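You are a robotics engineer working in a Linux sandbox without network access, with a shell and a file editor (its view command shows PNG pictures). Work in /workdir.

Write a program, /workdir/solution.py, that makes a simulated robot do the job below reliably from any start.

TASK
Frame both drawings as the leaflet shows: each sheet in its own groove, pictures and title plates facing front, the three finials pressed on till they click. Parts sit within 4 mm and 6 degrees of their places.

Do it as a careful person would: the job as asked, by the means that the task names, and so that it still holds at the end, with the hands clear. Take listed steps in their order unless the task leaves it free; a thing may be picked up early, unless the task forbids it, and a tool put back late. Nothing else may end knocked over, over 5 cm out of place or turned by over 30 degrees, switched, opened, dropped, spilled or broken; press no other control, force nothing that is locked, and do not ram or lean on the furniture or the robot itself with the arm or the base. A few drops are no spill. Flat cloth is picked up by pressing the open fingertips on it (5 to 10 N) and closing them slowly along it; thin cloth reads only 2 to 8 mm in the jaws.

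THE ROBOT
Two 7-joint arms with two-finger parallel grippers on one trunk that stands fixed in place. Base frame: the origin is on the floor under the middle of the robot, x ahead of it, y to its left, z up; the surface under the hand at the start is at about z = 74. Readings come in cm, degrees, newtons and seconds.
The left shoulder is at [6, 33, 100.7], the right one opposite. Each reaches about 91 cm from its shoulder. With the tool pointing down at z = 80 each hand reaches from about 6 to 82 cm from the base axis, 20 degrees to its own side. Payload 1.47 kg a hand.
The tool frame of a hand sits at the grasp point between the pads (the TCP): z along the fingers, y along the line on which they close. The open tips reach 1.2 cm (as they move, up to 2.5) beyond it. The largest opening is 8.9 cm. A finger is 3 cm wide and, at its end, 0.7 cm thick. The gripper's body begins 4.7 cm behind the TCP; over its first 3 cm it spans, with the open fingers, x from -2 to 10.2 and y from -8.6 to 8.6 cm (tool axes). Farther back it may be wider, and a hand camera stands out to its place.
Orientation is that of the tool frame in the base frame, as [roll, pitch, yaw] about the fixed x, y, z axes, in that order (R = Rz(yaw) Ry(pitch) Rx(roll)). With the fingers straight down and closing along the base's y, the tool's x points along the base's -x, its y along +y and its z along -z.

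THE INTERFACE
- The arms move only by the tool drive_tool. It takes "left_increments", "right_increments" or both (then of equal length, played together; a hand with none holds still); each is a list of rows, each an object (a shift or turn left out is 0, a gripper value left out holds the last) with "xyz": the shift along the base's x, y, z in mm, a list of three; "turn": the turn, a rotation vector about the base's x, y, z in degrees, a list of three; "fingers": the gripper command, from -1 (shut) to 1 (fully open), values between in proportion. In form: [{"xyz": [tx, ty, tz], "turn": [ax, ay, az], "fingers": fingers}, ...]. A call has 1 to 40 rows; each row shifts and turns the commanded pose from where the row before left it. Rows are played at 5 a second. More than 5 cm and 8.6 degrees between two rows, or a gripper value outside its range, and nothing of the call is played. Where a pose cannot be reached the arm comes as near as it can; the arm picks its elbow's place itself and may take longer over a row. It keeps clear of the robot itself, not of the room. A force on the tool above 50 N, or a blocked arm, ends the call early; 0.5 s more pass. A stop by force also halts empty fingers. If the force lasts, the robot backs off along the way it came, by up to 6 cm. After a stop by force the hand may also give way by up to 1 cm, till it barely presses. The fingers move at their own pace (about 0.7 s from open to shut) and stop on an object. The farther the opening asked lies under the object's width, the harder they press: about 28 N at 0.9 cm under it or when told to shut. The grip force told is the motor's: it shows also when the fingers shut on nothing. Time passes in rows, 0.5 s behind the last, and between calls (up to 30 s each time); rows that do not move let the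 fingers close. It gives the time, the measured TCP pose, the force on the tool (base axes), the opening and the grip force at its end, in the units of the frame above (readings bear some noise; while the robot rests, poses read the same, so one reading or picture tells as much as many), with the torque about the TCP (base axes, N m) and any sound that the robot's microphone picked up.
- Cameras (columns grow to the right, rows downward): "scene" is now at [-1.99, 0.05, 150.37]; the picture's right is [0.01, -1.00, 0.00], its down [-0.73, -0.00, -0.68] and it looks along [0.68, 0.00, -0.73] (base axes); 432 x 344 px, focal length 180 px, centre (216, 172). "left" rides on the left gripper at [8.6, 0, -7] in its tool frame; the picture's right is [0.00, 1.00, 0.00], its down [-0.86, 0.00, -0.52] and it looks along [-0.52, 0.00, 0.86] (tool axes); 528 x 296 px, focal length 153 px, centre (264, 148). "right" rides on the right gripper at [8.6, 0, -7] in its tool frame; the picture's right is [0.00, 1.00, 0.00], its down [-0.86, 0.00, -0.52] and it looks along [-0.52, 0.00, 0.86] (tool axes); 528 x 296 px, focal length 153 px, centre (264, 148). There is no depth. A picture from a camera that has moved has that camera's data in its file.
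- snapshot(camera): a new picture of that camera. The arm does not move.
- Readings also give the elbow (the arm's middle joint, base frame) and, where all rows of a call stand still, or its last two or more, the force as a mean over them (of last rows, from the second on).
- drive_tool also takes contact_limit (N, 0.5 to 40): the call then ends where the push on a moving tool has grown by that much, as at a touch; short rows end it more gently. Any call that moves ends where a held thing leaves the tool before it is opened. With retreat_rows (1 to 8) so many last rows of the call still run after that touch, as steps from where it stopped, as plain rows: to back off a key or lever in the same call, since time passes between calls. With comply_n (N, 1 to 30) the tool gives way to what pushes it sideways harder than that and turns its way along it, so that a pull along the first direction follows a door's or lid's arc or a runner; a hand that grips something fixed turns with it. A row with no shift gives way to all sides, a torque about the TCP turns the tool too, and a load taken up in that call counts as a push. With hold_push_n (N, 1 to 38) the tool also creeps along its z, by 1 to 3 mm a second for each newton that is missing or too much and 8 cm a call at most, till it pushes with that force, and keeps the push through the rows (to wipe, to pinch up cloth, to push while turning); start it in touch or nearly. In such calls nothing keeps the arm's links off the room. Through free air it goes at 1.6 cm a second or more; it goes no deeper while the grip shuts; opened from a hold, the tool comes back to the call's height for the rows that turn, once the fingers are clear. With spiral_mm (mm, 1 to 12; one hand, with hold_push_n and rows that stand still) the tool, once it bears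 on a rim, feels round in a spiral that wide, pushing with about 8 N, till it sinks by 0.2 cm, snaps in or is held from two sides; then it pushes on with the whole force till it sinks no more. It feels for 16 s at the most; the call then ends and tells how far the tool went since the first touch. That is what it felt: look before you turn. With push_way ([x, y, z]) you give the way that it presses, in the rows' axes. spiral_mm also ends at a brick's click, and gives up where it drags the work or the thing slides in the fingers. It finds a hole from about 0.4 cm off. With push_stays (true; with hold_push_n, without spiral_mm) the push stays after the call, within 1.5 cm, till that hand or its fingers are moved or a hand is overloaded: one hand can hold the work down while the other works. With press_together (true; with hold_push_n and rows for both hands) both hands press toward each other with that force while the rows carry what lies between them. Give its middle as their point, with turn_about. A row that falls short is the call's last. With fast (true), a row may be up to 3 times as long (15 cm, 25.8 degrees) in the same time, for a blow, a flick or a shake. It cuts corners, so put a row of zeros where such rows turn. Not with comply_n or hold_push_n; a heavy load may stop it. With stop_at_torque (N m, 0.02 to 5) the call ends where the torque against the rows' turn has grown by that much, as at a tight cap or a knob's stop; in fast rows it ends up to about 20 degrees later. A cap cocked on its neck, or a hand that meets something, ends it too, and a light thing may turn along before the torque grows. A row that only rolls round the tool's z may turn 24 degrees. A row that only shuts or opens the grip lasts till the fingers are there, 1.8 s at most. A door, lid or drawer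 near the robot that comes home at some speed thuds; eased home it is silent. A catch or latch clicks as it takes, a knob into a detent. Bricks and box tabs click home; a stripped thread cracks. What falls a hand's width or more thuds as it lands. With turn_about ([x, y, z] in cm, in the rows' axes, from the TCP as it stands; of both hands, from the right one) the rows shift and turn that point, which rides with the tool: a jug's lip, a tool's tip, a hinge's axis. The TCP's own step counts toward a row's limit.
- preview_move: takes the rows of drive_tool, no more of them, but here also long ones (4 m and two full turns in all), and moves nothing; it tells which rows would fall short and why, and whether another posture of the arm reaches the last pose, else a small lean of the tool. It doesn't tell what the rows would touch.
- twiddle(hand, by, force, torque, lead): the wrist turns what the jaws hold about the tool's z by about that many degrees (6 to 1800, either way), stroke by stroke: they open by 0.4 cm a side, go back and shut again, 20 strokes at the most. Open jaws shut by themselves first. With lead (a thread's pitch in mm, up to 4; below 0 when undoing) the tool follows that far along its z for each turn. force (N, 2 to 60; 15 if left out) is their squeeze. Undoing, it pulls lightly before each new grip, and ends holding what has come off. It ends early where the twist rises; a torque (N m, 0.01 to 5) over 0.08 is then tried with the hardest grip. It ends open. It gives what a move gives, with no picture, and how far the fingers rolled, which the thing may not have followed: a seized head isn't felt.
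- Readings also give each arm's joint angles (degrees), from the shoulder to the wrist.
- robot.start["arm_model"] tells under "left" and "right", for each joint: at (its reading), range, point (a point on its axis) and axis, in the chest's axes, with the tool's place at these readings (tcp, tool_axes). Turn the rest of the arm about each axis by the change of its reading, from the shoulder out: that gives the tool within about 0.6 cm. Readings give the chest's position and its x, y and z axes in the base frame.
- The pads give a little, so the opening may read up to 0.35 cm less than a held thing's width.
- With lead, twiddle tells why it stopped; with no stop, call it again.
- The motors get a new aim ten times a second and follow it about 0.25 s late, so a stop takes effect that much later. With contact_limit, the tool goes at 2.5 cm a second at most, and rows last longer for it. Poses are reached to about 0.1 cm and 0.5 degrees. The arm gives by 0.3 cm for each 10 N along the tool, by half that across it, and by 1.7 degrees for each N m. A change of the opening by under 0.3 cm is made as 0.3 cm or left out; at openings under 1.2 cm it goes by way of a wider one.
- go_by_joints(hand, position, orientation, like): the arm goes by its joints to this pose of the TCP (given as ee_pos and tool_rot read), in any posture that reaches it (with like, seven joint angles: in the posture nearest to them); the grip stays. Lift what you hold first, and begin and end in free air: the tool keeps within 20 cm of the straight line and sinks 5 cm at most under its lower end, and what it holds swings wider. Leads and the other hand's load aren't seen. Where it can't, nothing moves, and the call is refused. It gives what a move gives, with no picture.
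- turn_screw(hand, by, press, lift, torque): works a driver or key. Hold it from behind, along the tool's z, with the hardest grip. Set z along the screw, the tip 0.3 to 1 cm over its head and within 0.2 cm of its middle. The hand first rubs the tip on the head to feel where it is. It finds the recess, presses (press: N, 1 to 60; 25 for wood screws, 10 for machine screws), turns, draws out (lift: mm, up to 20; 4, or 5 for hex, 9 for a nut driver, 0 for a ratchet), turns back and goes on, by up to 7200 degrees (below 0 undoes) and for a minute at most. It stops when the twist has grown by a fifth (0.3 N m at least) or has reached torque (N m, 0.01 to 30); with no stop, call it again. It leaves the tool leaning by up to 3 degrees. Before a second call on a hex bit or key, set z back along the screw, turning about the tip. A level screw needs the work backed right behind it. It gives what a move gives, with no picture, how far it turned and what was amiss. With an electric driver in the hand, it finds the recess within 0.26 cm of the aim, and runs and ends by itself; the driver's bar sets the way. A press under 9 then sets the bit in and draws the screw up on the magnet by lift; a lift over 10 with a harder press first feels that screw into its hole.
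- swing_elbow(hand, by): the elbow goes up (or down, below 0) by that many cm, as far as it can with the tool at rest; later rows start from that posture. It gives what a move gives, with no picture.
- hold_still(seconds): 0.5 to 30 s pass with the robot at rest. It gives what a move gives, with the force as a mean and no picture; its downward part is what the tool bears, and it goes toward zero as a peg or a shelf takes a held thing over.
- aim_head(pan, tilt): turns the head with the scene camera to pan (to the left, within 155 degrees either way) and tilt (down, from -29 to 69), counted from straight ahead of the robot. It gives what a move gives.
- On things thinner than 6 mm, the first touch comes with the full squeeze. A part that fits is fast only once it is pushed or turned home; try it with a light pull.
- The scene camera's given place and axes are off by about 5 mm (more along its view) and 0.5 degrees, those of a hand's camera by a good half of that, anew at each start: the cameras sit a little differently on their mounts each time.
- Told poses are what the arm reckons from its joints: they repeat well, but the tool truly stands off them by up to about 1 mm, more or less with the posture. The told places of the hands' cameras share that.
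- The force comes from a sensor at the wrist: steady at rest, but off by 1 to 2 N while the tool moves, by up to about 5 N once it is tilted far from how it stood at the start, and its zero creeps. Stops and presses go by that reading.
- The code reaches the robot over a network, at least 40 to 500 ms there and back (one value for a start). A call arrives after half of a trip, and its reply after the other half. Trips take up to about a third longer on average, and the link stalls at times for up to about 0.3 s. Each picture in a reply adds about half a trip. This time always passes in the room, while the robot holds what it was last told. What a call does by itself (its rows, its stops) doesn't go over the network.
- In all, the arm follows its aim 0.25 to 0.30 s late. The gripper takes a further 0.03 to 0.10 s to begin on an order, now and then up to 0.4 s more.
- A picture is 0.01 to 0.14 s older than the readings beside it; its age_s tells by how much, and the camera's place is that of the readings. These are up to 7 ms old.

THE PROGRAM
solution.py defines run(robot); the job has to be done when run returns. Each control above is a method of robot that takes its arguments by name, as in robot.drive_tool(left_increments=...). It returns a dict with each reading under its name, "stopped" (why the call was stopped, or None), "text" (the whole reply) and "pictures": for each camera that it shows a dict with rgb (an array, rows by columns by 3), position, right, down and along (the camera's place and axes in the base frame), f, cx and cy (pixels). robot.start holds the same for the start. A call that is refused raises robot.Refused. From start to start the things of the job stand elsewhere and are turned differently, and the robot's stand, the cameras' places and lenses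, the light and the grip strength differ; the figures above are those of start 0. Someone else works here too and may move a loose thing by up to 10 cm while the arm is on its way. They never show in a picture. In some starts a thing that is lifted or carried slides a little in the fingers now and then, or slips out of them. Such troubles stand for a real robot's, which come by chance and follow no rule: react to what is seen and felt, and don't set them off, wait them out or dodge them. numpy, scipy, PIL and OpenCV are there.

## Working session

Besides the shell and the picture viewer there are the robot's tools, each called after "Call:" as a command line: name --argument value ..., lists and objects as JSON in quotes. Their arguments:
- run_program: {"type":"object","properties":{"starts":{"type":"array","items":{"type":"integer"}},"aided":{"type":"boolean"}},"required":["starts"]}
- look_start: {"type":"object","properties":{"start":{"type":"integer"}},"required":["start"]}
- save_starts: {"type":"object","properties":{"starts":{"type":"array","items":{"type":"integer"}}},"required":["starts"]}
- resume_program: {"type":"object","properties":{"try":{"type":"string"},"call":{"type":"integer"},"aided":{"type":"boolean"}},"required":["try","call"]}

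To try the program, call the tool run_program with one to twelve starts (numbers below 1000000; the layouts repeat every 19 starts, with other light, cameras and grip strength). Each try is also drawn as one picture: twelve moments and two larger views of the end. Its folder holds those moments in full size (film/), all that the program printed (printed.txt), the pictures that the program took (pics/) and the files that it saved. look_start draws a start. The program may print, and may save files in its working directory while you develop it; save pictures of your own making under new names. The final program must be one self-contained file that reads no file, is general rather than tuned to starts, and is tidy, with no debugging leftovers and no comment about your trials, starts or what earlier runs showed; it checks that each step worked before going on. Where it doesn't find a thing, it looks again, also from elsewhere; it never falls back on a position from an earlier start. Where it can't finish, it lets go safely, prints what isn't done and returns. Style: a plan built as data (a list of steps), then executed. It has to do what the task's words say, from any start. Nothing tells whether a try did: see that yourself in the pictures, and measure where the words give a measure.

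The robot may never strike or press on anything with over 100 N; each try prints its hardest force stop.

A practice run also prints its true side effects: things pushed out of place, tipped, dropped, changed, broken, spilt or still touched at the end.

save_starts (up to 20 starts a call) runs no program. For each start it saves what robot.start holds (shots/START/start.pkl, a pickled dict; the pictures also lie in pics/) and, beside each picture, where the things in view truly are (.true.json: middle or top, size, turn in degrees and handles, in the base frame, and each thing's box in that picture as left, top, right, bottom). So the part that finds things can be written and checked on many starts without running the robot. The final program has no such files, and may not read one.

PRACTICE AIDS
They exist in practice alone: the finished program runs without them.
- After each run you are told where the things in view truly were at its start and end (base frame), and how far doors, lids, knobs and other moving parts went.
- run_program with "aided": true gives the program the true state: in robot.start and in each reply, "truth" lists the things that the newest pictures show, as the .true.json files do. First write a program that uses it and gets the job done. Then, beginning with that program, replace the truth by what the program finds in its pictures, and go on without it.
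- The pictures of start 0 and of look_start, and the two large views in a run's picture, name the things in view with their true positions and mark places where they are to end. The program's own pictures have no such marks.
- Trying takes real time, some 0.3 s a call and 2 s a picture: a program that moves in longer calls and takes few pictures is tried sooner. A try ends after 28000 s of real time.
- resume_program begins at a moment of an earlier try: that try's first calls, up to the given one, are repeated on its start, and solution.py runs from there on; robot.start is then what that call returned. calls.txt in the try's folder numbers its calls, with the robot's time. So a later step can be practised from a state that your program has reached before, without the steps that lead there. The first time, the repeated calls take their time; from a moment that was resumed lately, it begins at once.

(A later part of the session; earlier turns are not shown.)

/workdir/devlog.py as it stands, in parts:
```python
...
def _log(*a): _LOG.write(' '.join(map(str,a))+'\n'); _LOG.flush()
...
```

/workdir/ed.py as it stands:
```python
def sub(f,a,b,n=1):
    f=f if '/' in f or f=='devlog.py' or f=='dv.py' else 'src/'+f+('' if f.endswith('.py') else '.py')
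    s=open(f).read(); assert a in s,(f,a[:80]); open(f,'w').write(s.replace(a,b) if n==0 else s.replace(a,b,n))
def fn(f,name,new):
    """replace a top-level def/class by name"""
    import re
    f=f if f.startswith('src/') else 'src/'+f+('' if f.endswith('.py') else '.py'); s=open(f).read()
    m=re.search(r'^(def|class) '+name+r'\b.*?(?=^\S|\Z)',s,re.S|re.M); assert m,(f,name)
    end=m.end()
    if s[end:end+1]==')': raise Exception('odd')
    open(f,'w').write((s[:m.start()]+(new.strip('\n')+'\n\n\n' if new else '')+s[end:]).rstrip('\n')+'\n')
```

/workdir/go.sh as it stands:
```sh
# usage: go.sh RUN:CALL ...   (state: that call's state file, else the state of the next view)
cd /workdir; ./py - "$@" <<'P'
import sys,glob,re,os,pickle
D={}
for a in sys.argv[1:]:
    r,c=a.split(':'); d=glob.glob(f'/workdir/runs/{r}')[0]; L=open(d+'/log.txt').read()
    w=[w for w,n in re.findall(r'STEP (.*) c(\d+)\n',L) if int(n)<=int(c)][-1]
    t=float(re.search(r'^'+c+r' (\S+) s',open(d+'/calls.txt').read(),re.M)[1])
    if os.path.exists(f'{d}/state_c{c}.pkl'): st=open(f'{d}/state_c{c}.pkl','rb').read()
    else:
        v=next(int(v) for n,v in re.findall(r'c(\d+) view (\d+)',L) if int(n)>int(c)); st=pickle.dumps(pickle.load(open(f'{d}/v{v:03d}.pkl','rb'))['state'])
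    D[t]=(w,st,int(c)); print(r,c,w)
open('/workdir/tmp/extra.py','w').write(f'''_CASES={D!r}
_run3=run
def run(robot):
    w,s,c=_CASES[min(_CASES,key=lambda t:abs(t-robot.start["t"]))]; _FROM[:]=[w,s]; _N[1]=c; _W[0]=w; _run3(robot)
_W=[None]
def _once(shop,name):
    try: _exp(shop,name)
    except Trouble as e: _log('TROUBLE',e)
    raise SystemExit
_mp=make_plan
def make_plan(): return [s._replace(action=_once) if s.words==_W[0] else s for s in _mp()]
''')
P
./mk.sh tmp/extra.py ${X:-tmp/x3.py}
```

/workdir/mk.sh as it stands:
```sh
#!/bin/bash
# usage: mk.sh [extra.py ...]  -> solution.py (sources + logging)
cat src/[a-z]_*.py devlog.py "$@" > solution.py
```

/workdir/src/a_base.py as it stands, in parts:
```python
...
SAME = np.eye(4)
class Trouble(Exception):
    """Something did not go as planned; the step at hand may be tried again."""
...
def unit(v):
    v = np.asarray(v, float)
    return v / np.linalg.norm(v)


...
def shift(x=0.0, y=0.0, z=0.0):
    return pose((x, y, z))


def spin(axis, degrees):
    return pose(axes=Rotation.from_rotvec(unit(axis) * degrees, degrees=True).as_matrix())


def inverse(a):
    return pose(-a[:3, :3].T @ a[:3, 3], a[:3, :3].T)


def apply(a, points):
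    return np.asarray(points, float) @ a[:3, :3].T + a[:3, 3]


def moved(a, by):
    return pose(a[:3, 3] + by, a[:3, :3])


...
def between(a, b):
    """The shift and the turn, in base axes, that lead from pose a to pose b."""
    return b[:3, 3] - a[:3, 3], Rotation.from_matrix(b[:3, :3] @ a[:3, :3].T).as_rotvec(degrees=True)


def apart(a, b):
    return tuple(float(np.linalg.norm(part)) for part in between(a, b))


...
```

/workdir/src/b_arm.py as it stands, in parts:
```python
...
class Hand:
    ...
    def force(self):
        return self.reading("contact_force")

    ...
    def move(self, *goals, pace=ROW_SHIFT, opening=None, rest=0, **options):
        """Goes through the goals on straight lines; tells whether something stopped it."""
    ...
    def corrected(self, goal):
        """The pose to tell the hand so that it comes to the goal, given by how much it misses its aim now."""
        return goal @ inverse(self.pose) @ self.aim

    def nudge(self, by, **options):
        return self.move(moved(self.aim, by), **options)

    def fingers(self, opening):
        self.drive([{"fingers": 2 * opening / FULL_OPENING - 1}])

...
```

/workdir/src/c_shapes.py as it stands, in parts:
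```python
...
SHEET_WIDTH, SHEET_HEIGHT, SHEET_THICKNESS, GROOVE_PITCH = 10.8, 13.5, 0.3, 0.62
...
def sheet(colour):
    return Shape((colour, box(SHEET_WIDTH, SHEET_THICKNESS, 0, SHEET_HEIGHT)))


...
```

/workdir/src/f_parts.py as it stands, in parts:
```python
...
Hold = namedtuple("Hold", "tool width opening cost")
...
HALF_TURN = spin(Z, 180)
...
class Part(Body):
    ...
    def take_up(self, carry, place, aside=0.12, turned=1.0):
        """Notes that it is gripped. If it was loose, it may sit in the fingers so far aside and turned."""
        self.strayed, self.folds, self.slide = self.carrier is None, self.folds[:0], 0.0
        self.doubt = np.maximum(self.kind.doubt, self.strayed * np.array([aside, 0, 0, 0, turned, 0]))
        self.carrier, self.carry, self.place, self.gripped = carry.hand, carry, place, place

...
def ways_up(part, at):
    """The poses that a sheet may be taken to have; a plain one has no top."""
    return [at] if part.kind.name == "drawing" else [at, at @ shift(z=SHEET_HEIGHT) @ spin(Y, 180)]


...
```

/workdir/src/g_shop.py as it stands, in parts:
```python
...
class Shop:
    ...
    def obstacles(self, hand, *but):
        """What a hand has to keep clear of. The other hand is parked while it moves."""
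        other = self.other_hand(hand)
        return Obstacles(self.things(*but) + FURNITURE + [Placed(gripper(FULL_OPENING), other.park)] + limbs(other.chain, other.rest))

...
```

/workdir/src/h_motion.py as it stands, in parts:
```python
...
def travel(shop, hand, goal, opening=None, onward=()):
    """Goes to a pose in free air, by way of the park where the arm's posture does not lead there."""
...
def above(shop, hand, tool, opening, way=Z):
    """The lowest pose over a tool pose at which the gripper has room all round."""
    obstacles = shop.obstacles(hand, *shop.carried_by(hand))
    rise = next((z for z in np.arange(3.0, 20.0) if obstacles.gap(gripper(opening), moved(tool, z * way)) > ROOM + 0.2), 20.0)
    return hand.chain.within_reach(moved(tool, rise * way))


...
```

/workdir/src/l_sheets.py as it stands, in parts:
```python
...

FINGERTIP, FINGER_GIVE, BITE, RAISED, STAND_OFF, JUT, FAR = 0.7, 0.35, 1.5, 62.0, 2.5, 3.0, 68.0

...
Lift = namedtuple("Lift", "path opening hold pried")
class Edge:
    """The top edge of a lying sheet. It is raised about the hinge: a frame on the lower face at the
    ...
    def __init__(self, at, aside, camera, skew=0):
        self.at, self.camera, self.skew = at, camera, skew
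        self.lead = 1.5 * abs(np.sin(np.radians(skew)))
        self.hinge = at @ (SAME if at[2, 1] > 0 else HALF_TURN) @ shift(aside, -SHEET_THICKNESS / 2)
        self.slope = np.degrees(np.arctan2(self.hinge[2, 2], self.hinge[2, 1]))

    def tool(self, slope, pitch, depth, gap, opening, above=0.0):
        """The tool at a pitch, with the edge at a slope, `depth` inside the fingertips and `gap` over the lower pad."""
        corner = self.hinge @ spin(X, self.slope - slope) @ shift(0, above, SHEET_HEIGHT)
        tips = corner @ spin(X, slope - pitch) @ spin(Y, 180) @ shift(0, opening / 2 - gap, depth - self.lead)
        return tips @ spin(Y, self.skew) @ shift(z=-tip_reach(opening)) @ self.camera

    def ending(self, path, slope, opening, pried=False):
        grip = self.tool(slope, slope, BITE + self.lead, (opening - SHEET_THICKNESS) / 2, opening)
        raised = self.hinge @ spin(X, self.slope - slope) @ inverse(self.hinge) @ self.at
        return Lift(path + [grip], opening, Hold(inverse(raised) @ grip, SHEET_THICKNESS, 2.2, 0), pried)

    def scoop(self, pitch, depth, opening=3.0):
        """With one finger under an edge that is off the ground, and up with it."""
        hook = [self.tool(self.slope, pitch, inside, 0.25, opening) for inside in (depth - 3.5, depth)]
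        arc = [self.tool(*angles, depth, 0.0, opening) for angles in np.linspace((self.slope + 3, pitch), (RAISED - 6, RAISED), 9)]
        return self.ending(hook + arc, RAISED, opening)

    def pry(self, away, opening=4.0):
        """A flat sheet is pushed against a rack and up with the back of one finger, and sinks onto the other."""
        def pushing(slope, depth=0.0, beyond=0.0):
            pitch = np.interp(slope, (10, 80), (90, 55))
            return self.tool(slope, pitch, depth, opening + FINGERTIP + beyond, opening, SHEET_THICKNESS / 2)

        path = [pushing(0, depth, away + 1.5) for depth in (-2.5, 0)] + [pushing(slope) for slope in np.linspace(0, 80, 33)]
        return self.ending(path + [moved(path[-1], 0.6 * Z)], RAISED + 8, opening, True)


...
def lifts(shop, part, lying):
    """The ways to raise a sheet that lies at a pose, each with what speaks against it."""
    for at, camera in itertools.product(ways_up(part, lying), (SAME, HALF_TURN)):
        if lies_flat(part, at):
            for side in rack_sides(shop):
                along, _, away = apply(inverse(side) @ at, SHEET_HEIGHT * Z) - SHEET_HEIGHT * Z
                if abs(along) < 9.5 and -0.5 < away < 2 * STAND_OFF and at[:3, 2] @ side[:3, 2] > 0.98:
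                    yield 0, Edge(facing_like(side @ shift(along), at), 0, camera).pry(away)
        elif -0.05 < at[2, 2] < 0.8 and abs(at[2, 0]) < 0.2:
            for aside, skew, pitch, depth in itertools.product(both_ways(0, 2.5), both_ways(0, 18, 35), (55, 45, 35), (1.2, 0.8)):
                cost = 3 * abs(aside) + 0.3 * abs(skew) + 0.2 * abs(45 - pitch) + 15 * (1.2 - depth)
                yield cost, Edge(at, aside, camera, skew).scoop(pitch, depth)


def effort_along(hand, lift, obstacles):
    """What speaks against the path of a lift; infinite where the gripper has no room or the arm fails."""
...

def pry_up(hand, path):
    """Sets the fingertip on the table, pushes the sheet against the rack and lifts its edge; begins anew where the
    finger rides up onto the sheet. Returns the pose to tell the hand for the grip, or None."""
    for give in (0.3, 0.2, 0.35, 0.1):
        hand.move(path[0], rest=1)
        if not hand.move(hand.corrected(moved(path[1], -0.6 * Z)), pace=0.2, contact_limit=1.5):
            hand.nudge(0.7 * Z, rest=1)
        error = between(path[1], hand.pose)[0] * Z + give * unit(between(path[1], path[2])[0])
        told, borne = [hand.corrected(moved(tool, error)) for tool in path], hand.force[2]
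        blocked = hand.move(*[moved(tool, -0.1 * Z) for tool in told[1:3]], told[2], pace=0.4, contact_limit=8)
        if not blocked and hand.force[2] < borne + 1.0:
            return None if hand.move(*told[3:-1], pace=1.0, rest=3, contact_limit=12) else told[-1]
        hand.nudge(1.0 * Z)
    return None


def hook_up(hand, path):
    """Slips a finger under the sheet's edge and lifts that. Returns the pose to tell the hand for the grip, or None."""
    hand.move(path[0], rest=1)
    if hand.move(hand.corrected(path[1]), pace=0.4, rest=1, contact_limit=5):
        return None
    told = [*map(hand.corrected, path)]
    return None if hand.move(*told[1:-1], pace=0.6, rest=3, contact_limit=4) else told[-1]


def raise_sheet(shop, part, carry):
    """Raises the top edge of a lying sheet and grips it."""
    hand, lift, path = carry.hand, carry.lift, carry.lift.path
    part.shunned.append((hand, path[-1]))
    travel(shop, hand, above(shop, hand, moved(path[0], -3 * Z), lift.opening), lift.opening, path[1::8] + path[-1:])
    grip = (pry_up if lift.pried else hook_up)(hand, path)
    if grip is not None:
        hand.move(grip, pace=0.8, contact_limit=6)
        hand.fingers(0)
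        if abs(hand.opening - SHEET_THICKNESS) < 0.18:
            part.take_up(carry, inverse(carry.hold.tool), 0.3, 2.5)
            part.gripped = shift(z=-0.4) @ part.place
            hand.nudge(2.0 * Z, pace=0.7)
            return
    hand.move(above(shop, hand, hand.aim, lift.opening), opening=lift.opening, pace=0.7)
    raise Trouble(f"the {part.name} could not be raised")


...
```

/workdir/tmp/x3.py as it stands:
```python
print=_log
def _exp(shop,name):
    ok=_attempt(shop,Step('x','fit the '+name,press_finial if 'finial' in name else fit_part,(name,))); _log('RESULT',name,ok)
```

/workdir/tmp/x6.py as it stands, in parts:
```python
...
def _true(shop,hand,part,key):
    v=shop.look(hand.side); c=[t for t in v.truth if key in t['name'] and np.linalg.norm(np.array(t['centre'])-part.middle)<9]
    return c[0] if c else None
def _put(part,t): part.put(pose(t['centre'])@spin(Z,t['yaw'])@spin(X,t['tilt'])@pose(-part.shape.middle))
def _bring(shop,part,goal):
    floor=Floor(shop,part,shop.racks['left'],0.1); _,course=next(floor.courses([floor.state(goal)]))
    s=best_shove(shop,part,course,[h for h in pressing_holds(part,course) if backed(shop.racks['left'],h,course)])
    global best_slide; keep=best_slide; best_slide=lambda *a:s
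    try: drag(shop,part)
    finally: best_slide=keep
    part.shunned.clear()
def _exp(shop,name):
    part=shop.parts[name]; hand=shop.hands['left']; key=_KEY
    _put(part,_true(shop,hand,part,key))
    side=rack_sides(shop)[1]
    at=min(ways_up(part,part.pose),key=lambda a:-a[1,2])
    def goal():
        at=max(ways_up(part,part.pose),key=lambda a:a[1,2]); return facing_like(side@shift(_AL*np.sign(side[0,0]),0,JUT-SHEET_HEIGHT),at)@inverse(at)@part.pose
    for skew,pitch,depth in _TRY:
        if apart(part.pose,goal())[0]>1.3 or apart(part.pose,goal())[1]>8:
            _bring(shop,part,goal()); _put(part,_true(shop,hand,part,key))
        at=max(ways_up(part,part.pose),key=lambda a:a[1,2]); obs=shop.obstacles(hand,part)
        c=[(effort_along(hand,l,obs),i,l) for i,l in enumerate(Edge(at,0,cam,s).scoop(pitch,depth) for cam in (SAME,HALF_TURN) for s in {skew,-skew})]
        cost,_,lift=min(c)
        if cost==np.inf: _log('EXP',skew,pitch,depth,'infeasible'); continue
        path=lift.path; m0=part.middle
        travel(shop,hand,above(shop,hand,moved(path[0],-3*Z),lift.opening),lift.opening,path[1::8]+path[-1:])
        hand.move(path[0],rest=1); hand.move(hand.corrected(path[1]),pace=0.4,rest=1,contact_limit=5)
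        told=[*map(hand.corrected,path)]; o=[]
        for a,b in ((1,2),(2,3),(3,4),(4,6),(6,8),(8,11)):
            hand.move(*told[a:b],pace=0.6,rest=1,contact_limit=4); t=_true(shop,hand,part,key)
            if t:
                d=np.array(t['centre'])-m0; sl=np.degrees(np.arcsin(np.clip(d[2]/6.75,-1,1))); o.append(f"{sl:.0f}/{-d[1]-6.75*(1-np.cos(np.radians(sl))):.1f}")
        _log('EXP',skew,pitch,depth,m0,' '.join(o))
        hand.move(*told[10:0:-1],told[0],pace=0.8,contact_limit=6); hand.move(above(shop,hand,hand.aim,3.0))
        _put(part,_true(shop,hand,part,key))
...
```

Call:
resume_program --try "066_start97" --call 292 --aided true

```text
start 97: the program ran to its end; ended at 672 s after 166 calls; force stops 0; side effects: none; picture: runs/069_start97/film.png
truly, at the start (base frame, cm): frame plinth middle [57.7, -1.2, 75.2], turned -174.0 degrees; end post middle [64.0, 29.0, 82.9], turned -90.0 degrees; middle post middle [64.0, 23.2, 82.9], turned -90.0 degrees; end post middle [64.0, -23.0, 82.9], turned 90.0 degrees; glazing pane middle [60.5, 39.0, 81.1], turned -90.0 degrees; window mount middle [55.8, 39.0, 81.2], turned -90.0 degrees; pot study middle [51.5, 39.0, 81.1], turned -90.0 degrees; backing board middle [65.0, 39.0, 81.1], turned -90.0 degrees; gold title plate middle [51.5, 29.0, 76.4], turned -90.0 degrees; glazing pane middle [60.5, -33.0, 81.1], turned -90.0 degrees; window mount middle [55.8, -33.0, 81.2], turned -90.0 degrees; leaf study middle [51.5, -33.0, 81.1], turned -90.0 degrees; backing board middle [65.0, -33.0, 81.1], turned -90.0 degrees; silver title plate middle [51.5, -23.0, 76.4], turned -90.0 degrees; top rail middle [62.0, -17.1, 77.2], turned 0.0 degrees; finial middle [57.0, 29.0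, 77.3], turned -90.0 degrees
truly, at the end (base frame, cm): frame plinth middle [51.9, 3.1, 75.2], turned -93.0 degrees; end post middle [53.9, 15.3, 83.5], turned -93.0 degrees; middle post middle [53.3, 3.0, 83.5], turned -93.0 degrees; end post middle [52.8, -9.2, 83.5], turned 87.0 degrees; glazing pane middle [65.0, 41.6, 75.9], turned 180.0 degrees; window mount middle [53.3, 9.1, 83.2], turned -93.0 degrees; pot study middle [53.9, 9.3, 83.2], turned -93.0 degrees; backing board middle [54.5, 9.1, 83.2], turned -93.0 degrees; gold title plate middle [51.5, 29.0, 76.4], turned -90.0 degrees; glazing pane middle [60.5, -33.0, 81.1], turned -90.0 degrees; window mount middle [52.7, -3.1, 83.2], turned -93.0 degrees; leaf study middle [53.4, -3.0, 83.2], turned -93.0 degrees; backing board middle [54.0, -3.1, 83.2], turned -93.0 degrees; silver title plate middle [51.5, -23.0, 76.4], turned -90.0 degrees; top rail middle [62.0, -17.1, 77.2], turned 0.0 degrees; finial middle [57.0, 29.0, 77.3], turned -90.0 degrees
```

```bash
cd /workdir; grep 'EXP\|TROUB\|Error\|line ' runs/069*/log.txt | cut -c1-150
```

```text
EXP 0 45 1.2 [64.9 41.5 75.9] 0/-0.0 2/0.1 8/0.3 19/0.9 31/1.3 0/3.0
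EXP 0 35 1.2 [65.1 41.6 75.9] 0/-0.0 2/-0.0 8/0.3 19/1.1 0/1.9 0/1.9
EXP 0 55 1.2 [65.1 41.9 75.9] 0/-0.0 1/0.2 5/0.7 0/0.8 0/0.8 0/0.8
EXP 35 45 1.2 [65.  41.6 75.9] 0/-0.0 2/0.1 8/0.3 0/1.2 0/1.2 0/1.2
EXP 35 35 1.2 infeasible
EXP 18 45 1.2 [65.  41.7 75.9] 0/-0.0 2/0.1 7/0.6 0/1.3 0/1.3 0/1.3
EXP 0 35 1.7 infeasible
EXP 0 30 1.8 infeasible
EXP 18 35 1.7 infeasible
EXP 35 35 1.7 infeasible
```

```bash
cd /workdir && ./py - <<'E'
s=open('tmp/x6.py').read()
a=s.index("    for skew,pitch,depth in _TRY:")
s=s[:a]+'''    for var,skew,pitch,depth in _TRY:
        if apart(part.pose,goal())[0]>1.3 or apart(part.pose,goal())[1]>8:
            _bring(shop,part,goal()); _put(part,_true(shop,hand,part,key))
        at=max(ways_up(part,part.pose),key=lambda a:a[1,2]); obs=shop.obstacles(hand,part)
        c=[(effort_along(hand,e.scoop(pitch,depth),obs),i,e) for i,e in enumerate(Edge(at,0,cam,s) for cam in (SAME,HALF_TURN) for s in {skew,-skew})]
        cost,_,e=min(c); lift=e.scoop(pitch,depth)
        if cost==np.inf: _log('EXP',var,skew,pitch,depth,'infeasible'); continue
        path=lift.path; m0=part.middle; C=hand.corrected
        travel(shop,hand,above(shop,hand,moved(path[0],-3*Z),lift.opening),lift.opening,path[1::8]+path[-1:])
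        hand.move(path[0],rest=1); hand.move(C(path[1]),pace=0.4,rest=1,contact_limit=5)
        try:
            if var=='fast':
                hand.move(*map(C,path[1:2]+path[2:-1:2]+path[-1:]),pace=3.0); end=RAISED; hand.fingers(0)
            elif var=='const':
                end=pitch; hand.move(*[C(e.tool(s,pitch,depth,g,3.0)) for s,g in np.linspace((0,0),(pitch,0),5)[1:]],pace=3.0); hand.move(C(e.tool(end,pitch,depth,1.35,3.0)),opening=0.0,rest=2)
            else:
                end=pitch
                if var: hand.move(C(e.tool(var,pitch,depth,0.0,3.0)),pace=4.0)
                hand.fingers(0); o1=hand.opening; f1=hand.force
                hand.move(*[C(e.tool(s,pitch,depth,1.35,3.0)) for s in np.linspace(var+8,pitch+3,4)],pace=1.0,rest=2); _log('EXP   first',o1,f1)
            hand.nudge(2.0*Z,pace=0.7)
        except Slipped: _log('EXP slipped')
        t=_true(shop,hand,part,key); loc=apply(inverse(hand.pose),np.array(t['centre']))
        _log('EXP',var,skew,pitch,depth,'op',hand.opening,'F',hand.force,'mid in tool',loc,'bite',round(6.75-(loc[2]-2.45)/np.cos(np.radians(skew)),2))
        with contextlib.suppress(Slipped):
            if hand.opening>0.12: hand.move(*[C(e.tool(s,end,depth,1.35,3.0)) for s in (end,end-5)],pace=0.8,contact_limit=3)
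        hand.move(C(e.tool(end-6,end,depth,0,3.0)),opening=3.0,rest=2)
        hand.move(*[C(e.tool(s,p,depth,0,3.0)) for s,p in np.linspace((end-6,end),(0,pitch),4)],C(path[0]),pace=1.0,contact_limit=6); hand.move(above(shop,hand,hand.aim,3.0))
        _put(part,_true(shop,hand,part,key))
_KEY='pane'; _AL=3
_TRY=[(v,s,p,1.2) for s,p in ((0,45),(35,45),(0,35)) for v in ('fast','const',0,10,20)]
'''
open('tmp/x6.py','w').write(s)
E
sed -n '/^class Hand/,$p' src/b_arm.py; X=tmp/x6.py ./go.sh 066_start97:292
```

```text
class Hand:
    """One arm with its gripper. It keeps count of the pose that it was last told."""

    def __init__(self, link, side):
        self.link, self.side = link, side
        self.sign = 1 if side == "left" else -1
        self.chain = Chain(link.robot.start, side)
        self.aim = self.pose
        self.park = pointing_down((34, 42 * self.sign, 110), 90 * self.sign)
        self.rest = self.chain.solve(self.park, (-18, -35, 0, 126, 0, 89, 72))

    def reading(self, name):
        return np.array(self.link.last[f"{self.side}_{name}"], float)

    @property
    def pose(self):
        return pose(self.reading("ee_pos"), Rotation.from_euler("xyz", self.reading("tool_rot"), degrees=True).as_matrix())

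    @property
    def opening(self):
        return float(self.reading("opening"))

    @property
    def joints(self):
        return self.reading("joint angles")

    @property
    def force(self):
        return self.reading("contact_force")

    def drive(self, rows, **options):
        reply = self.link.call("drive_tool", **{f"{self.side}_increments": rows}, **options)
        if reply["stopped"] and "left the tool" in reply["stopped"]:
            self.link.call("hold_still", seconds=1.0)
            self.aim = self.pose
            raise Slipped(f"the {self.side} hand lost what it held")
        return reply["stopped"]

    def move(self, *goals, pace=ROW_SHIFT, opening=None, rest=0, **options):
        """Goes through the goals on straight lines; tells whether something stopped it."""
        path = [self.aim] + stations(self.aim, *goals, pace=pace, sweep=min(5 * pace, ROW_TURN))
        path += [path[-1]] * rest
        for first in range(0, len(path) - 1, MOST_ROWS):
            part = path[first:first + MOST_ROWS + 1]
            rows = rows_along(part)
            if opening is not None:
                rows[0]["fingers"] = 2 * opening / FULL_OPENING - 1
            if self.drive(rows, **options):
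                fine = [blend(a, b, share) for a, b in zip(part, part[1:]) for share in np.linspace(0, 1, 21)]
                self.aim = min(fine, key=lambda p: np.dot(apart(p, self.pose), (1.0, 0.05)))
                return True
            self.aim = part[-1]
        return False

    def gets_along(self, path):
        """Whether the robot itself expects to keep to a path."""
        marks = [self.aim] + path[::-int(np.ceil(len(path) / MOST_ROWS))][::-1]
        return f"{self.side} hand would fall short" not in self.link.ask("preview_move", **{f"{self.side}_increments": rows_along(marks)})

    def corrected(self, goal):
        """The pose to tell the hand so that it comes to the goal, given by how much it misses its aim now."""
        return goal @ inverse(self.pose) @ self.aim

    def nudge(self, by, **options):
        return self.move(moved(self.aim, by), **options)

    def fingers(self, opening):
        self.drive([{"fingers": 2 * opening / FULL_OPENING - 1}])

    def swing(self, joints):
        goal = self.chain.forward(np.array(joints, float))[0]
        self.link.call("go_by_joints", hand=self.side, position=goal[:3, 3].tolist(), like=list(map(float, joints)),
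                       orientation=Rotation.from_matrix(goal[:3, :3]).as_euler("xyz", degrees=True).tolist())
        self.aim = goal

    def swing_home(self):
        """Goes to the park by the joints, which sets the posture anew. A twisted arm unwinds stretched out."""
        try:
            self.swing(self.rest)
        except Trouble:
            for joints in np.linspace(self.joints, self.rest, 3):
                self.swing((joints[0], 18, joints[2], 68, 0, 94, joints[6]))
            self.swing(self.rest)


class Link:
    """The robot with its last readings and the sounds heard since they were last asked for."""

    def __init__(self, robot):
        self.robot, self.last, self.sounds = robot, robot.start, []

    def ask(self, name, **arguments):
        try:
            return getattr(self.robot, name)(**arguments)
        except self.robot.Refused as refusal:
            raise Trouble(f"{name} was refused: {refusal}") from refusal

    def call(self, name, **arguments):
        self.last = self.ask(name, **arguments)
        if self.last.get("heard"):
            self.sounds.append(str(self.last["heard"]))
        return self.last

    def heard(self, sound):
        sounds, self.sounds = self.sounds, []
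        return any(sound in one for one in sounds)
066_start97 292 fit the left pane
```

Call:
resume_program --try "066_start97" --call 292 --aided true

```text
start 97: the program ran to its end; ended at 448 s after 16 calls; force stops 0; side effects: fr glass0 is still touched; fr glass0 does not stay where it was left; picture: runs/070_start97/film.png
truly, at the start (base frame, cm): frame plinth middle [57.7, -1.2, 75.2], turned -174.0 degrees; end post middle [64.0, 29.0, 82.9], turned -90.0 degrees; middle post middle [64.0, 23.2, 82.9], turned -90.0 degrees; end post middle [64.0, -23.0, 82.9], turned 90.0 degrees; glazing pane middle [60.5, 39.0, 81.1], turned -90.0 degrees; window mount middle [55.8, 39.0, 81.2], turned -90.0 degrees; pot study middle [51.5, 39.0, 81.1], turned -90.0 degrees; backing board middle [65.0, 39.0, 81.1], turned -90.0 degrees; gold title plate middle [51.5, 29.0, 76.4], turned -90.0 degrees; glazing pane middle [60.5, -33.0, 81.1], turned -90.0 degrees; window mount middle [55.8, -33.0, 81.2], turned -90.0 degrees; leaf study middle [51.5, -33.0, 81.1], turned -90.0 degrees; backing board middle [65.0, -33.0, 81.1], turned -90.0 degrees; silver title plate middle [51.5, -23.0, 76.4], turned -90.0 degrees; top rail middle [62.0, -17.1, 77.2], turned 0.0 degrees; finial middle [57.0, 29.0, 77.3], turned -90.0 degrees
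truly, at the end (base frame, cm): frame plinth middle [51.9, 3.1, 75.2], turned -93.0 degrees; end post middle [53.9, 15.3, 83.5], turned -93.0 degrees; middle post middle [53.3, 3.0, 83.5], turned -93.0 degrees; end post middle [52.8, -9.2, 83.5], turned 87.0 degrees; glazing pane middle [64.8, 35.7, 83.2], turned 179.0 degrees; window mount middle [53.3, 9.1, 83.2], turned -93.0 degrees; pot study middle [53.9, 9.3, 83.2], turned -93.0 degrees; backing board middle [54.5, 9.1, 83.2], turned -93.0 degrees; gold title plate middle [51.5, 29.0, 76.4], turned -90.0 degrees; glazing pane middle [60.5, -33.0, 81.1], turned -90.0 degrees; window mount middle [52.7, -3.1, 83.2], turned -93.0 degrees; leaf study middle [53.4, -3.0, 83.2], turned -93.0 degrees; backing board middle [54.0, -3.1, 83.2], turned -93.0 degrees; silver title plate middle [51.5, -23.0, 76.4], turned -90.0 degrees; top rail middle [62.0, -17.1, 77.2], turned 0.0 degrees; finial middle [57.0, 29.0, 77.3], turned -90.0 degrees
```

```bash
cd /workdir; grep 'EXP\|TROUB\|Error\|line ' runs/070*/log.txt | cut -c1-150
```

```text
  File "solution.py", line 2690, in run
  File "solution.py", line 2596, in run
  File "solution.py", line 2680, in attempt
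  File "solution.py", line 2579, in attempt
  File "solution.py", line 2709, in _once
  File "solution.py", line 2755, in _exp
TypeError: 'NoneType' object is not subscriptable
  File "solution.py", line 2690, in run
  File "solution.py", line 2596, in run
  File "solution.py", line 2680, in attempt
  File "solution.py", line 2579, in attempt
  File "solution.py", line 2709, in _once
  File "solution.py", line 2755, in _exp
TypeError: 'NoneType' object is not subscriptable
```

```bash
cd /workdir && sed -i 's/-part.middle)<9\]/-part.middle)<16]/' tmp/x6.py && X=tmp/x6.py ./go.sh 066_start97:292
```

```text
066_start97 292 fit the left pane
```

Call:
resume_program --try "066_start97" --call 292 --aided true

```text
start 97: the program ran to its end; ended at 963 s after 307 calls; force stops 0; side effects: none; picture: runs/071_start97/film.png
truly, at the start (base frame, cm): frame plinth middle [57.7, -1.2, 75.2], turned -174.0 degrees; end post middle [64.0, 29.0, 82.9], turned -90.0 degrees; middle post middle [64.0, 23.2, 82.9], turned -90.0 degrees; end post middle [64.0, -23.0, 82.9], turned 90.0 degrees; glazing pane middle [60.5, 39.0, 81.1], turned -90.0 degrees; window mount middle [55.8, 39.0, 81.2], turned -90.0 degrees; pot study middle [51.5, 39.0, 81.1], turned -90.0 degrees; backing board middle [65.0, 39.0, 81.1], turned -90.0 degrees; gold title plate middle [51.5, 29.0, 76.4], turned -90.0 degrees; glazing pane middle [60.5, -33.0, 81.1], turned -90.0 degrees; window mount middle [55.8, -33.0, 81.2], turned -90.0 degrees; leaf study middle [51.5, -33.0, 81.1], turned -90.0 degrees; backing board middle [65.0, -33.0, 81.1], turned -90.0 degrees; silver title plate middle [51.5, -23.0, 76.4], turned -90.0 degrees; top rail middle [62.0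, -17.1, 77.2], turned 0.0 degrees; finial middle [57.0, 29.0, 77.3], turned -90.0 degrees
truly, at the end (base frame, cm): frame plinth middle [51.9, 3.1, 75.2], turned -93.0 degrees; end post middle [53.9, 15.3, 83.5], turned -93.0 degrees; middle post middle [53.3, 3.0, 83.5], turned -93.0 degrees; end post middle [52.8, -9.2, 83.5], turned 87.0 degrees; glazing pane middle [65.2, 41.0, 75.9], turned -179.0 degrees; window mount middle [53.3, 9.1, 83.2], turned -93.0 degrees; pot study middle [53.9, 9.3, 83.2], turned -93.0 degrees; backing board middle [54.5, 9.1, 83.2], turned -93.0 degrees; gold title plate middle [51.5, 29.0, 76.4], turned -90.0 degrees; glazing pane middle [60.5, -33.0, 81.1], turned -90.0 degrees; window mount middle [52.7, -3.1, 83.2], turned -93.0 degrees; leaf study middle [53.4, -3.0, 83.2], turned -93.0 degrees; backing board middle [54.0, -3.1, 83.2], turned -93.0 degrees; silver title plate middle [51.5, -23.0, 76.4], turned -90.0 degrees; top rail middle [62.0, -17.1, 77.2], turned 0.0 degrees; finial middle [57.0, 29.0, 77.3], turned -90.0 degrees
```

```bash
cd /workdir; grep 'EXP\|TROUB\|Error' runs/071*/log.txt | sed 's/  */ /g' | cut -c1-150
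```

```text
EXP fast 0 45 1.2 op 0.28 F [ 0.1 -0.1 0.2] mid in tool [-0.14 -1.44 8.99] bite 0.21
EXP const 0 45 1.2 op 0.28 F [ 0.3 0.4 -0.2] mid in tool [-0.09 0.03 8.55] bite 0.65
EXP first 1.56 [0.1 0.1 2.8]
EXP 0 0 45 1.2 op 0.28 F [-0.1 -0.3 -0.6] mid in tool [-0.18 0.14 7.86] bite 1.34
EXP first 0.85 [ 0.1 -0.2 1.5]
EXP 10 0 45 1.2 op 0.28 F [ 0. -0.1 -0.6] mid in tool [-0.16 0.07 8.41] bite 0.79
EXP first 0.64 [ 0.4 -0.9 1.3]
EXP 20 0 45 1.2 op 0.28 F [ 0.3 0.2 -0.2] mid in tool [-0.13 0.1 8.37] bite 0.83
EXP fast 35 45 1.2 op 0.32 F [ 0.3 -0.2 -0.7] mid in tool [3.62 0.05 8.28] bite -0.36
EXP const 35 45 1.2 op 0.28 F [ 0. -0.5 -0.5] mid in tool [3.79 0.08 8.11] bite -0.16
EXP first 1.56 [0.2 0. 3.1]
EXP 0 35 45 1.2 op 0.28 F [ 0.3 -0.2 -0.3] mid in tool [3.67 0.19 7.46] bite 0.63
EXP first 0.85 [ 0.7 -0.1 1.9]
EXP 10 35 45 1.2 op 0.28 F [-0.1 -0.4 -0.4] mid in tool [3.9 0.09 7.98] bite 0.0
EXP first 0.64 [ 0.6 -0.9 1.6]
EXP 20 35 45 1.2 op 0.28 F [-0.1 -0.6 -0.4] mid in tool [3.83 0.09 7.96] bite 0.02
EXP fast 0 35 1.2 op 0.28 F [-0.2 -0.4 -0.7] mid in tool [-0.37 0.01 8.27] bite 0.93
EXP const 0 35 1.2 op 0.28 F [ 0.4 -0.9 -0.2] mid in tool [-0.09 0.13 8.42] bite 0.78
EXP first 1.13 [ 0.3 -0.3 2.6]
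EXP 0 0 35 1.2 op 0.28 F [ 0.1 -0.7 -0.6] mid in tool [-0.19 0.25 7.93] bite 1.27
EXP first 0.71 [ 0.7 -0.5 1.7]
EXP 10 0 35 1.2 op 0.28 F [-0.1 -0.2 -0.6] mid in tool [-0.22 0.15 8.1 ] bite 1.1
EXP first 0.48 [ 0. -1.1 1.2]
EXP 20 0 35 1.2 op 0.28 F [ 0. -0.4 -0.9] mid in tool [-0.24 0.13 8.25] bite 0.95
```

```bash
cd /workdir && ./py - <<'E'
from ed import *
s=open('src/l_sheets.py').read()
a=s.index("    def ending(self"); b=s.index("    def pry(self")
s=s[:a]+'''    def pinching(self, slope, pitch, depth, opening):
        return self.tool(slope, pitch, depth, (opening - SHEET_THICKNESS) / 2, opening)

    def ending(self, path, slope, depth, opening, pried=False):
        grip = self.pinching(slope, slope, depth, opening)
        raised = self.hinge @ spin(X, self.slope - slope) @ inverse(self.hinge) @ self.at
        return Lift(path + [grip], opening, Hold(inverse(raised) @ grip, SHEET_THICKNESS, 2.2, 0), pried)

    def scoop(self, pitch, depth, opening=3.0):
        """An edge that is off the ground is pinched askew, and comes in line with the pads as it is raised."""
        hook = [self.tool(self.slope, pitch, inside, 0.3, opening) for inside in (depth - 3.5, depth)]
        arc = [self.pinching(slope, pitch, depth, opening) for slope in np.linspace(self.slope, pitch, 8)[1:-1]]
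        return self.ending(hook + arc, pitch, depth, opening)

'''+s[b:]
s=s.replace("RAISED + 8, opening, True)","RAISED, BITE, opening, True)").replace("0.7, 0.35, 1.5, 62.0,","0.7, 0.35, 1.5, 70.0,")
s=s.replace("        self.lead = 1.5 * abs(np.sin(np.radians(skew)))\n","").replace("""        tips = corner @ spin(X, slope - pitch) @ spin(Y, 180) @ shift(0, opening / 2 - gap, depth - self.lead)
""","""        lead = 1.5 * abs(np.sin(np.radians(self.skew)))
        tips = corner @ spin(X, slope - pitch) @ spin(Y, 180) @ shift(0, opening / 2 - gap, depth - lead)
""")
s=s.replace("""(55, 45, 35), (1.2, 0.8)):
                cost = 3 * abs(aside) + 0.3 * abs(skew) + 0.2 * abs(45 - pitch) + 15 * (1.2 - depth)
                yield cost, Edge(at, aside, camera, skew).scoop(pitch, depth)
""","""(55, 45, 35), (1.2, 0.8)):
                edge = Edge(at, aside, camera, skew)
                if pitch > edge.slope:
                    yield 3 * abs(aside) + 0.3 * abs(skew) + 0.3 * abs(42 - pitch) + 15 * (1.2 - depth), edge.scoop(pitch, depth)
""")
open('src/l_sheets.py','w').write(s)
fn('l_sheets','pry_up','''
def pry_up(hand, path):
    """Sets the fingertip on the table, pushes the sheet against the rack, lifts its edge and grips that. Begins anew
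    where the finger rides up onto the sheet."""
    for give in (0.3, 0.2, 0.35, 0.1):
        hand.move(path[0], rest=1)
        if not hand.move(hand.corrected(moved(path[1], -0.6 * Z)), pace=0.2, contact_limit=1.5):
            hand.nudge(0.7 * Z, rest=1)
        error = between(path[1], hand.pose)[0] * Z + give * unit(between(path[1], path[2])[0])
        told, borne = [hand.corrected(moved(tool, error)) for tool in path], hand.force[2]
        blocked = hand.move(*[moved(tool, -0.1 * Z) for tool in told[1:3]], told[2], pace=0.4, contact_limit=8)
        if not blocked and hand.force[2] < borne + 1.0:
            if not hand.move(*told[3:-1], pace=1.0, rest=3, contact_limit=12):
                hand.move(told[-1], pace=0.8, contact_limit=6)
                hand.fingers(0)
            return
        hand.nudge(1.0 * Z)
''')
fn('l_sheets','hook_up','''
def hook_up(hand, path):
    """Slips a finger under the sheet's edge, pinches that and raises it."""
    hand.move(path[0], rest=1)
    if not hand.move(hand.corrected(path[1]), pace=0.4, rest=1, contact_limit=5):
        told = [*map(hand.corrected, path)]
        hand.fingers(0)
        hand.move(*told[2:], moved(told[-1], 0.4 * Z), pace=1.0, rest=2, contact_limit=8)
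''')
sub('l_sheets','''    grip = (pry_up if lift.pried else hook_up)(hand, path)
    if grip is not None:
        hand.move(grip, pace=0.8, contact_limit=6)
        hand.fingers(0)
        if abs(hand.opening - SHEET_THICKNESS) < 0.18:
            part.take_up(carry, inverse(carry.hold.tool), 0.3, 2.5)
            part.gripped = shift(z=-0.4) @ part.place
            hand.nudge(2.0 * Z, pace=0.7)
            return
    hand.move(above(shop, hand, hand.aim, lift.opening), opening=lift.opening, pace=0.7)
    raise Trouble(f"the {part.name} could not be raised")
''','''    (pry_up if lift.pried else hook_up)(hand, path)
    if abs(hand.opening - SHEET_THICKNESS) > 0.18:
        hand.move(above(shop, hand, hand.aim, lift.opening), opening=lift.opening, pace=0.7)
        raise Trouble(f"the {part.name} could not be raised")
    part.take_up(carry, inverse(carry.hold.tool), 0.3, 2.5)
    part.gripped = shift(z=-0.4) @ part.place
    hand.nudge(2.0 * Z, pace=0.7)
''')
E
for r in 055_start75 055_start80 050_start59; do echo $r; awk '/the held thi/{f=1} f' runs/$r/log.txt | grep "view\|inspect\|REGAIN\|hunt" | head -9 | sed 's/  */ /g' | cut -c1-100; done
```

```text
055_start75
 REGAIN
 c158 view 41 scene
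 c159 view 42 scene
 c162 view 43 right
 c165 view 44 right
 c168 view 45 right
 hunt right backing 0.62 [ 62.31 -35.01 81.84] up [ 0. -0.38 0.93] [6.5s]
 c171 view 46 right
 c174 view 47 right
055_start80
 REGAIN
 c311 view 74 scene
 c312 view 75 scene
 c315 view 76 left
 c318 view 77 left
 c321 view 78 left
 hunt left pane 0.58 [58.87 40.09 75.93] up [ 0. 1. -0.] [7.0s]
 c324 view 79 left
 c327 view 80 left
050_start59
 c32 view 13 left
 REGAIN
 c34 view 14 scene
 c36 view 15 left
 c43 view 16 left
 c45 view 17 left
 c51 view 18 left
 c52 view 19 scene
 c55 view 20 left
```

```bash
cd /workdir && for r in 050_start59 050_start65; do awk '/STEP fit the right (backing|pane)/{g=1} g&&/the held thi/{f=1} f' runs/$r/log.txt | grep "held thi\|view.*scene" | head -4 | cut -c1-60; done; ./go.sh 066_start103:146 055_start75:157 055_start80:310
```

```text
   c358 t957.2 drive r n11 [51.06, -22.45, 110.26] F [0.0, -
   c360 view 133 scene
   c361 view 134 scene
   c375 view 141 scene
   c215 t410.8 drive r n15 [65.78, -42.98, 104.06] F [-0.4, 
   c217 view 63 scene
   c218 view 64 scene
   c237 view 72 scene
066_start103 146 fit the left backing
055_start75 157 fit the right backing
055_start80 310 fit the left pane
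```

Call:
resume_program --try "066_start103" --call 146 --aided true

```text
start 103: the program ran to its end; ended at 585 s after 119 calls; force stops 0; side effects: none; picture: runs/072_start103/film.png
truly, at the start (base frame, cm): frame plinth middle [68.9, -17.1, 75.2], turned -3.0 degrees; end post middle [74.0, 19.0, 82.9], turned -90.0 degrees; middle post middle [74.0, 13.2, 82.9], turned -90.0 degrees; end post middle [74.0, -33.0, 82.9], turned 90.0 degrees; glazing pane middle [70.5, 29.0, 81.1], turned -90.0 degrees; window mount middle [65.8, 29.0, 81.2], turned -90.0 degrees; pot study middle [61.5, 29.0, 81.1], turned -90.0 degrees; backing board middle [75.0, 29.0, 81.1], turned -90.0 degrees; gold title plate middle [61.5, 19.0, 76.4], turned -90.0 degrees; glazing pane middle [70.5, -43.0, 81.1], turned -90.0 degrees; window mount middle [65.8, -43.0, 81.2], turned -90.0 degrees; leaf study middle [61.5, -43.0, 81.1], turned -90.0 degrees; backing board middle [75.0, -43.0, 81.1], turned -90.0 degrees; silver title plate middle [61.5, -33.0, 76.4], turned -90.0 degrees; top rail middle [72.0, -27.1, 77.2], turned 0.0 degrees; finial middle [67.0, 19.0, 77.3], turned -90.0 degrees
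truly, at the end (base frame, cm): frame plinth middle [54.1, -6.8, 75.2], turned -89.0 degrees; end post middle [55.1, 5.4, 83.5], turned -88.0 degrees; middle post middle [55.5, -6.8, 83.5], turned -88.0 degrees; end post middle [55.8, -19.0, 83.5], turned 91.0 degrees; glazing pane middle [70.2, 29.1, 81.1], turned -90.0 degrees; window mount middle [66.0, 29.1, 81.1], turned -90.0 degrees; pot study middle [61.5, 29.1, 81.1], turned -90.0 degrees; backing board middle [56.3, -0.7, 83.2], turned -89.0 degrees; gold title plate middle [61.5, 19.0, 76.4], turned -90.0 degrees; window mount middle [65.8, -43.0, 81.2], turned -90.0 degrees; leaf study middle [61.5, -43.0, 81.1], turned -90.0 degrees; backing board middle [75.0, -43.0, 81.1], turned -90.0 degrees; silver title plate middle [61.5, -33.0, 76.4], turned -90.0 degrees; top rail middle [72.0, -27.1, 77.2], turned 0.0 degrees; finial middle [67.0, 19.1, 77.3], turned -90.0 degrees; finial middle [67.0, 13.3, 77.3], turned -90.0 degrees
```

Call:
resume_program --try "055_start75" --call 157 --aided true

```text
start 75: the program ran to its end; ended at 375 s after 59 calls; force stops 0; side effects: none; picture: runs/073_start75/film.png
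truly, at the start (base frame, cm): frame plinth middle [60.9, 2.1, 75.2], turned -62.0 degrees; end post middle [64.0, 29.0, 82.9], turned -90.0 degrees; middle post middle [55.5, 47.7, 82.6], turned 56.0 degrees; end post middle [63.9, -25.0, 82.9], turned 89.0 degrees; glazing pane middle [60.5, 39.0, 81.1], turned -90.0 degrees; window mount middle [55.8, 39.0, 81.2], turned -90.0 degrees; pot study middle [51.5, 39.0, 81.1], turned -90.0 degrees; backing board middle [65.0, 39.0, 81.1], turned -90.0 degrees; gold title plate middle [51.5, 29.0, 76.4], turned -90.0 degrees; glazing pane middle [60.2, -35.0, 81.1], turned -91.0 degrees; window mount middle [55.6, -34.9, 81.2], turned -91.0 degrees; leaf study middle [51.2, -34.8, 81.1], turned -91.0 degrees; backing board middle [64.7, -35.1, 81.1], turned -91.0 degrees; silver title plate middle [51.4, -24.8, 76.4], turned -91.0 degrees; top rail middle [62.0, -19.1, 77.2], turned -1.0 degrees; finial middle [58.9, 27.6, 76.7], turned 29.0 degrees
truly, at the end (base frame, cm): frame plinth middle [52.1, 1.7, 75.2], turned -82.0 degrees; end post middle [51.9, 14.0, 83.5], turned -81.0 degrees; middle post middle [53.5, 1.9, 83.5], turned -84.0 degrees; end post middle [55.1, -10.2, 83.5], turned 98.0 degrees; glazing pane middle [60.5, 39.0, 81.1], turned -90.0 degrees; window mount middle [55.8, 39.0, 81.2], turned -90.0 degrees; pot study middle [51.5, 39.0, 81.1], turned -90.0 degrees; backing board middle [53.7, 8.0, 83.2], turned -83.0 degrees; gold title plate middle [51.5, 29.0, 76.4], turned -90.0 degrees; glazing pane middle [59.9, -35.0, 81.1], turned -91.0 degrees; window mount middle [55.6, -34.9, 81.2], turned -91.0 degrees; leaf study middle [51.2, -34.8, 81.1], turned -91.0 degrees; backing board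 middle [55.2, -4.0, 83.2], turned -82.0 degrees; silver title plate middle [51.4, -24.8, 76.4], turned -91.0 degrees; top rail middle [62.0, -19.1, 77.2], turned -1.0 degrees; finial middle [57.0, 23.2, 77.3], turned -90.0 degrees
```

Call:
resume_program --try "055_start80" --call 310 --aided true

```text
start 80: the program ran to its end; ended at 646 s after 44 calls; force stops 0; side effects: none; picture: runs/074_start80/film.png
truly, at the start (base frame, cm): frame plinth middle [63.1, 2.8, 75.2], turned -90.0 degrees; end post middle [73.1, 57.3, 75.8], turned -98.0 degrees; middle post middle [69.0, 23.2, 82.9], turned -90.0 degrees; end post middle [68.7, -23.3, 82.9], turned 90.0 degrees; glazing pane middle [65.5, 39.0, 81.1], turned -90.0 degrees; window mount middle [60.8, 39.0, 81.2], turned -90.0 degrees; pot study middle [56.5, 39.0, 81.1], turned -90.0 degrees; backing board middle [70.0, 39.0, 81.1], turned -90.0 degrees; gold title plate middle [56.5, 29.0, 76.4], turned -90.0 degrees; glazing pane middle [65.1, -33.3, 81.1], turned -90.0 degrees; window mount middle [60.4, -33.2, 81.2], turned -90.0 degrees; leaf study middle [56.1, -33.2, 81.1], turned -90.0 degrees; backing board middle [69.6, -33.3, 81.1], turned -90.0 degrees; silver title plate middle [56.2, -23.2, 76.4], turned -90.0 degrees; top rail middle [66.7, -17.4, 77.2], turned 0.0 degrees; finial middle [62.0, 29.0, 77.3], turned -90.0 degrees
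truly, at the end (base frame, cm): frame plinth middle [54.1, 2.6, 75.2], turned -90.0 degrees; end post middle [55.5, 14.8, 83.5], turned -90.0 degrees; middle post middle [55.5, 2.6, 83.5], turned -87.0 degrees; end post middle [55.6, -9.6, 83.5], turned 90.0 degrees; glazing pane middle [54.5, 8.6, 83.2], turned 90.0 degrees; window mount middle [55.2, 8.7, 83.2], turned -90.0 degrees; pot study middle [55.8, 8.7, 83.2], turned -90.0 degrees; backing board middle [56.5, 8.7, 83.2], turned -90.0 degrees; gold title plate middle [56.5, 29.0, 76.4], turned -90.0 degrees; glazing pane middle [65.1, -33.3, 81.1], turned -90.0 degrees; window mount middle [55.3, -3.5, 83.2], turned -90.0 degrees; leaf study middle [55.9, -3.4, 83.2], turned -90.0 degrees; backing board middle [56.5, -3.4, 83.2], turned -90.0 degrees; silver title plate middle [56.2, -23.2, 76.4], turned -90.0 degrees; top rail middle [66.7, -17.4, 77.2], turned 0.0 degrees; finial middle [62.0, 29.0, 77.3], turned -90.0 degrees
```

```bash
cd /workdir; cat > sl.sh <<'E'
# short log of sheet recoveries
for r in "$@"; do for d in /workdir/runs/$r*; do echo "== $d"; grep -v '^   c\|best_way_round\|resemblance\|find_stand\|anchor\|stripes\|presence\|^calls\|choose_carry F\|best_lift\|measure\|REGAIN\|^STEP' $d/log.txt | awk '/^ hunt/{h=$0;next} /^ inspect/{if(h)print h; h=""} {print}' | sed 's/ \[[0-9.]*s\]//; s/  */ /g; s/\(left\|right\) \(drawing\|backing\|mount\|pane\|title plate\|finial\) //' | cut -c1-110 | head -${N:-30}; done; done
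E
chmod +x sl.sh; ./sl.sh 072 073 074
```

```text
== /workdir/runs/072_start103
 hunt 0.49 [69.01 30.31 75.92] up [-0. 1. -0.]
 inspect True err [-0.07 0.02 -0.09] yaw 0.0 tilt 24
 best_slide left cost 18 press op 0.0 lean 0 by [5.61 0.05 0. ]
 drag [78.44 29.17 81.91] -179
 hunt 0.75 [77.92 29.04 75.88] up [-0. -1. 0.]
 inspect True err [-0.08 -0.06 -0.02] yaw 0.2 tilt 90
 best_slide left cost 69 push op 0.0 lean 0 by [ 0.03 -9. 0. ]
 drag [77.94 20.04 75.88] -180
 hunt 0.93 [78.11 27.07 75.92] up [ 0. 1. -0.]
 inspect True err [0.01 0.07 0.02] yaw -0.1 tilt 90
 best_slide left cost 129 press op 8.9 lean 8 by [1.67 4.49 0. ]
 drag [80.74 28.2 75.92] -149
 hunt 0.68 [80.55 28.23 75.89] up [-0. 1. 0.]
 inspect True err [-0.03 0.06 -0.02] yaw 0.1 tilt 90
 best_slide left cost 82 press op 8.9 lean 25 by [ -7.75 -10.55 0. ]
 drag [78.65 14.35 75.88] -90
 inspect True err [-0.2 0.03 -0.01] yaw 0.3 tilt 90
 choose_carry right cost 11.0 hold 0 w 0.3 cam -14 lean 55 -> -88 0 False LIFT op 3.0
fit the left backing: the could not be raised
 inspect True err [-0.2 0.01 -0. ] yaw -0.2 tilt 90
 choose_carry right cost 16.6 hold 0 w 0.3 cam -14 lean 45 -> -88 0 False LIFT op 3.0
 insert height 0.10
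 seated share 0.78 len 40 off [-0. -0. 0.07] 0.2
RESULT True
== /workdir/runs/073_start75
 hunt 0.60 [ 62.28 -35.01 81.91] up [ 0. 0.38 -0.93]
 inspect True err [0.12 0.06 0.08] yaw 0.4 tilt 21
 best_slide right cost 13 press op 0.0 lean 0 by [ 4.85 -0.31 0. ]
 drag [ 67.28 -35.35 81.88] 176
 hunt 0.66 [ 65.09 -35.12 81.26] up [ 0. -0.05 1. ]
 inspect True err [-0.15 0.17 0.09] yaw 0.2 tilt 3
 choose_carry right cost 2.2 hold 0 w 0.3 cam 89 lean 0 -> 98 0 False
 insert height 0.12
 seated share 0.84 len 33 off [-0.02 -0.02 0.17] 0.5
RESULT True
== /workdir/runs/074_start80
 hunt 0.62 [59.04 39.45 75.96] up [-0. 1. -0.]
 inspect True err [-0.06 -0.05 0.06] yaw 0.3 tilt 90
 choose_carry left cost 34.7 hold 0 w 0.3 cam 79 lean 39 -> -90 18 False LIFT op 3.0
 insert height 1.52
 seated share 0.72 len 17 off [-0. -0.02 0.06] 0.1
RESULT True
```

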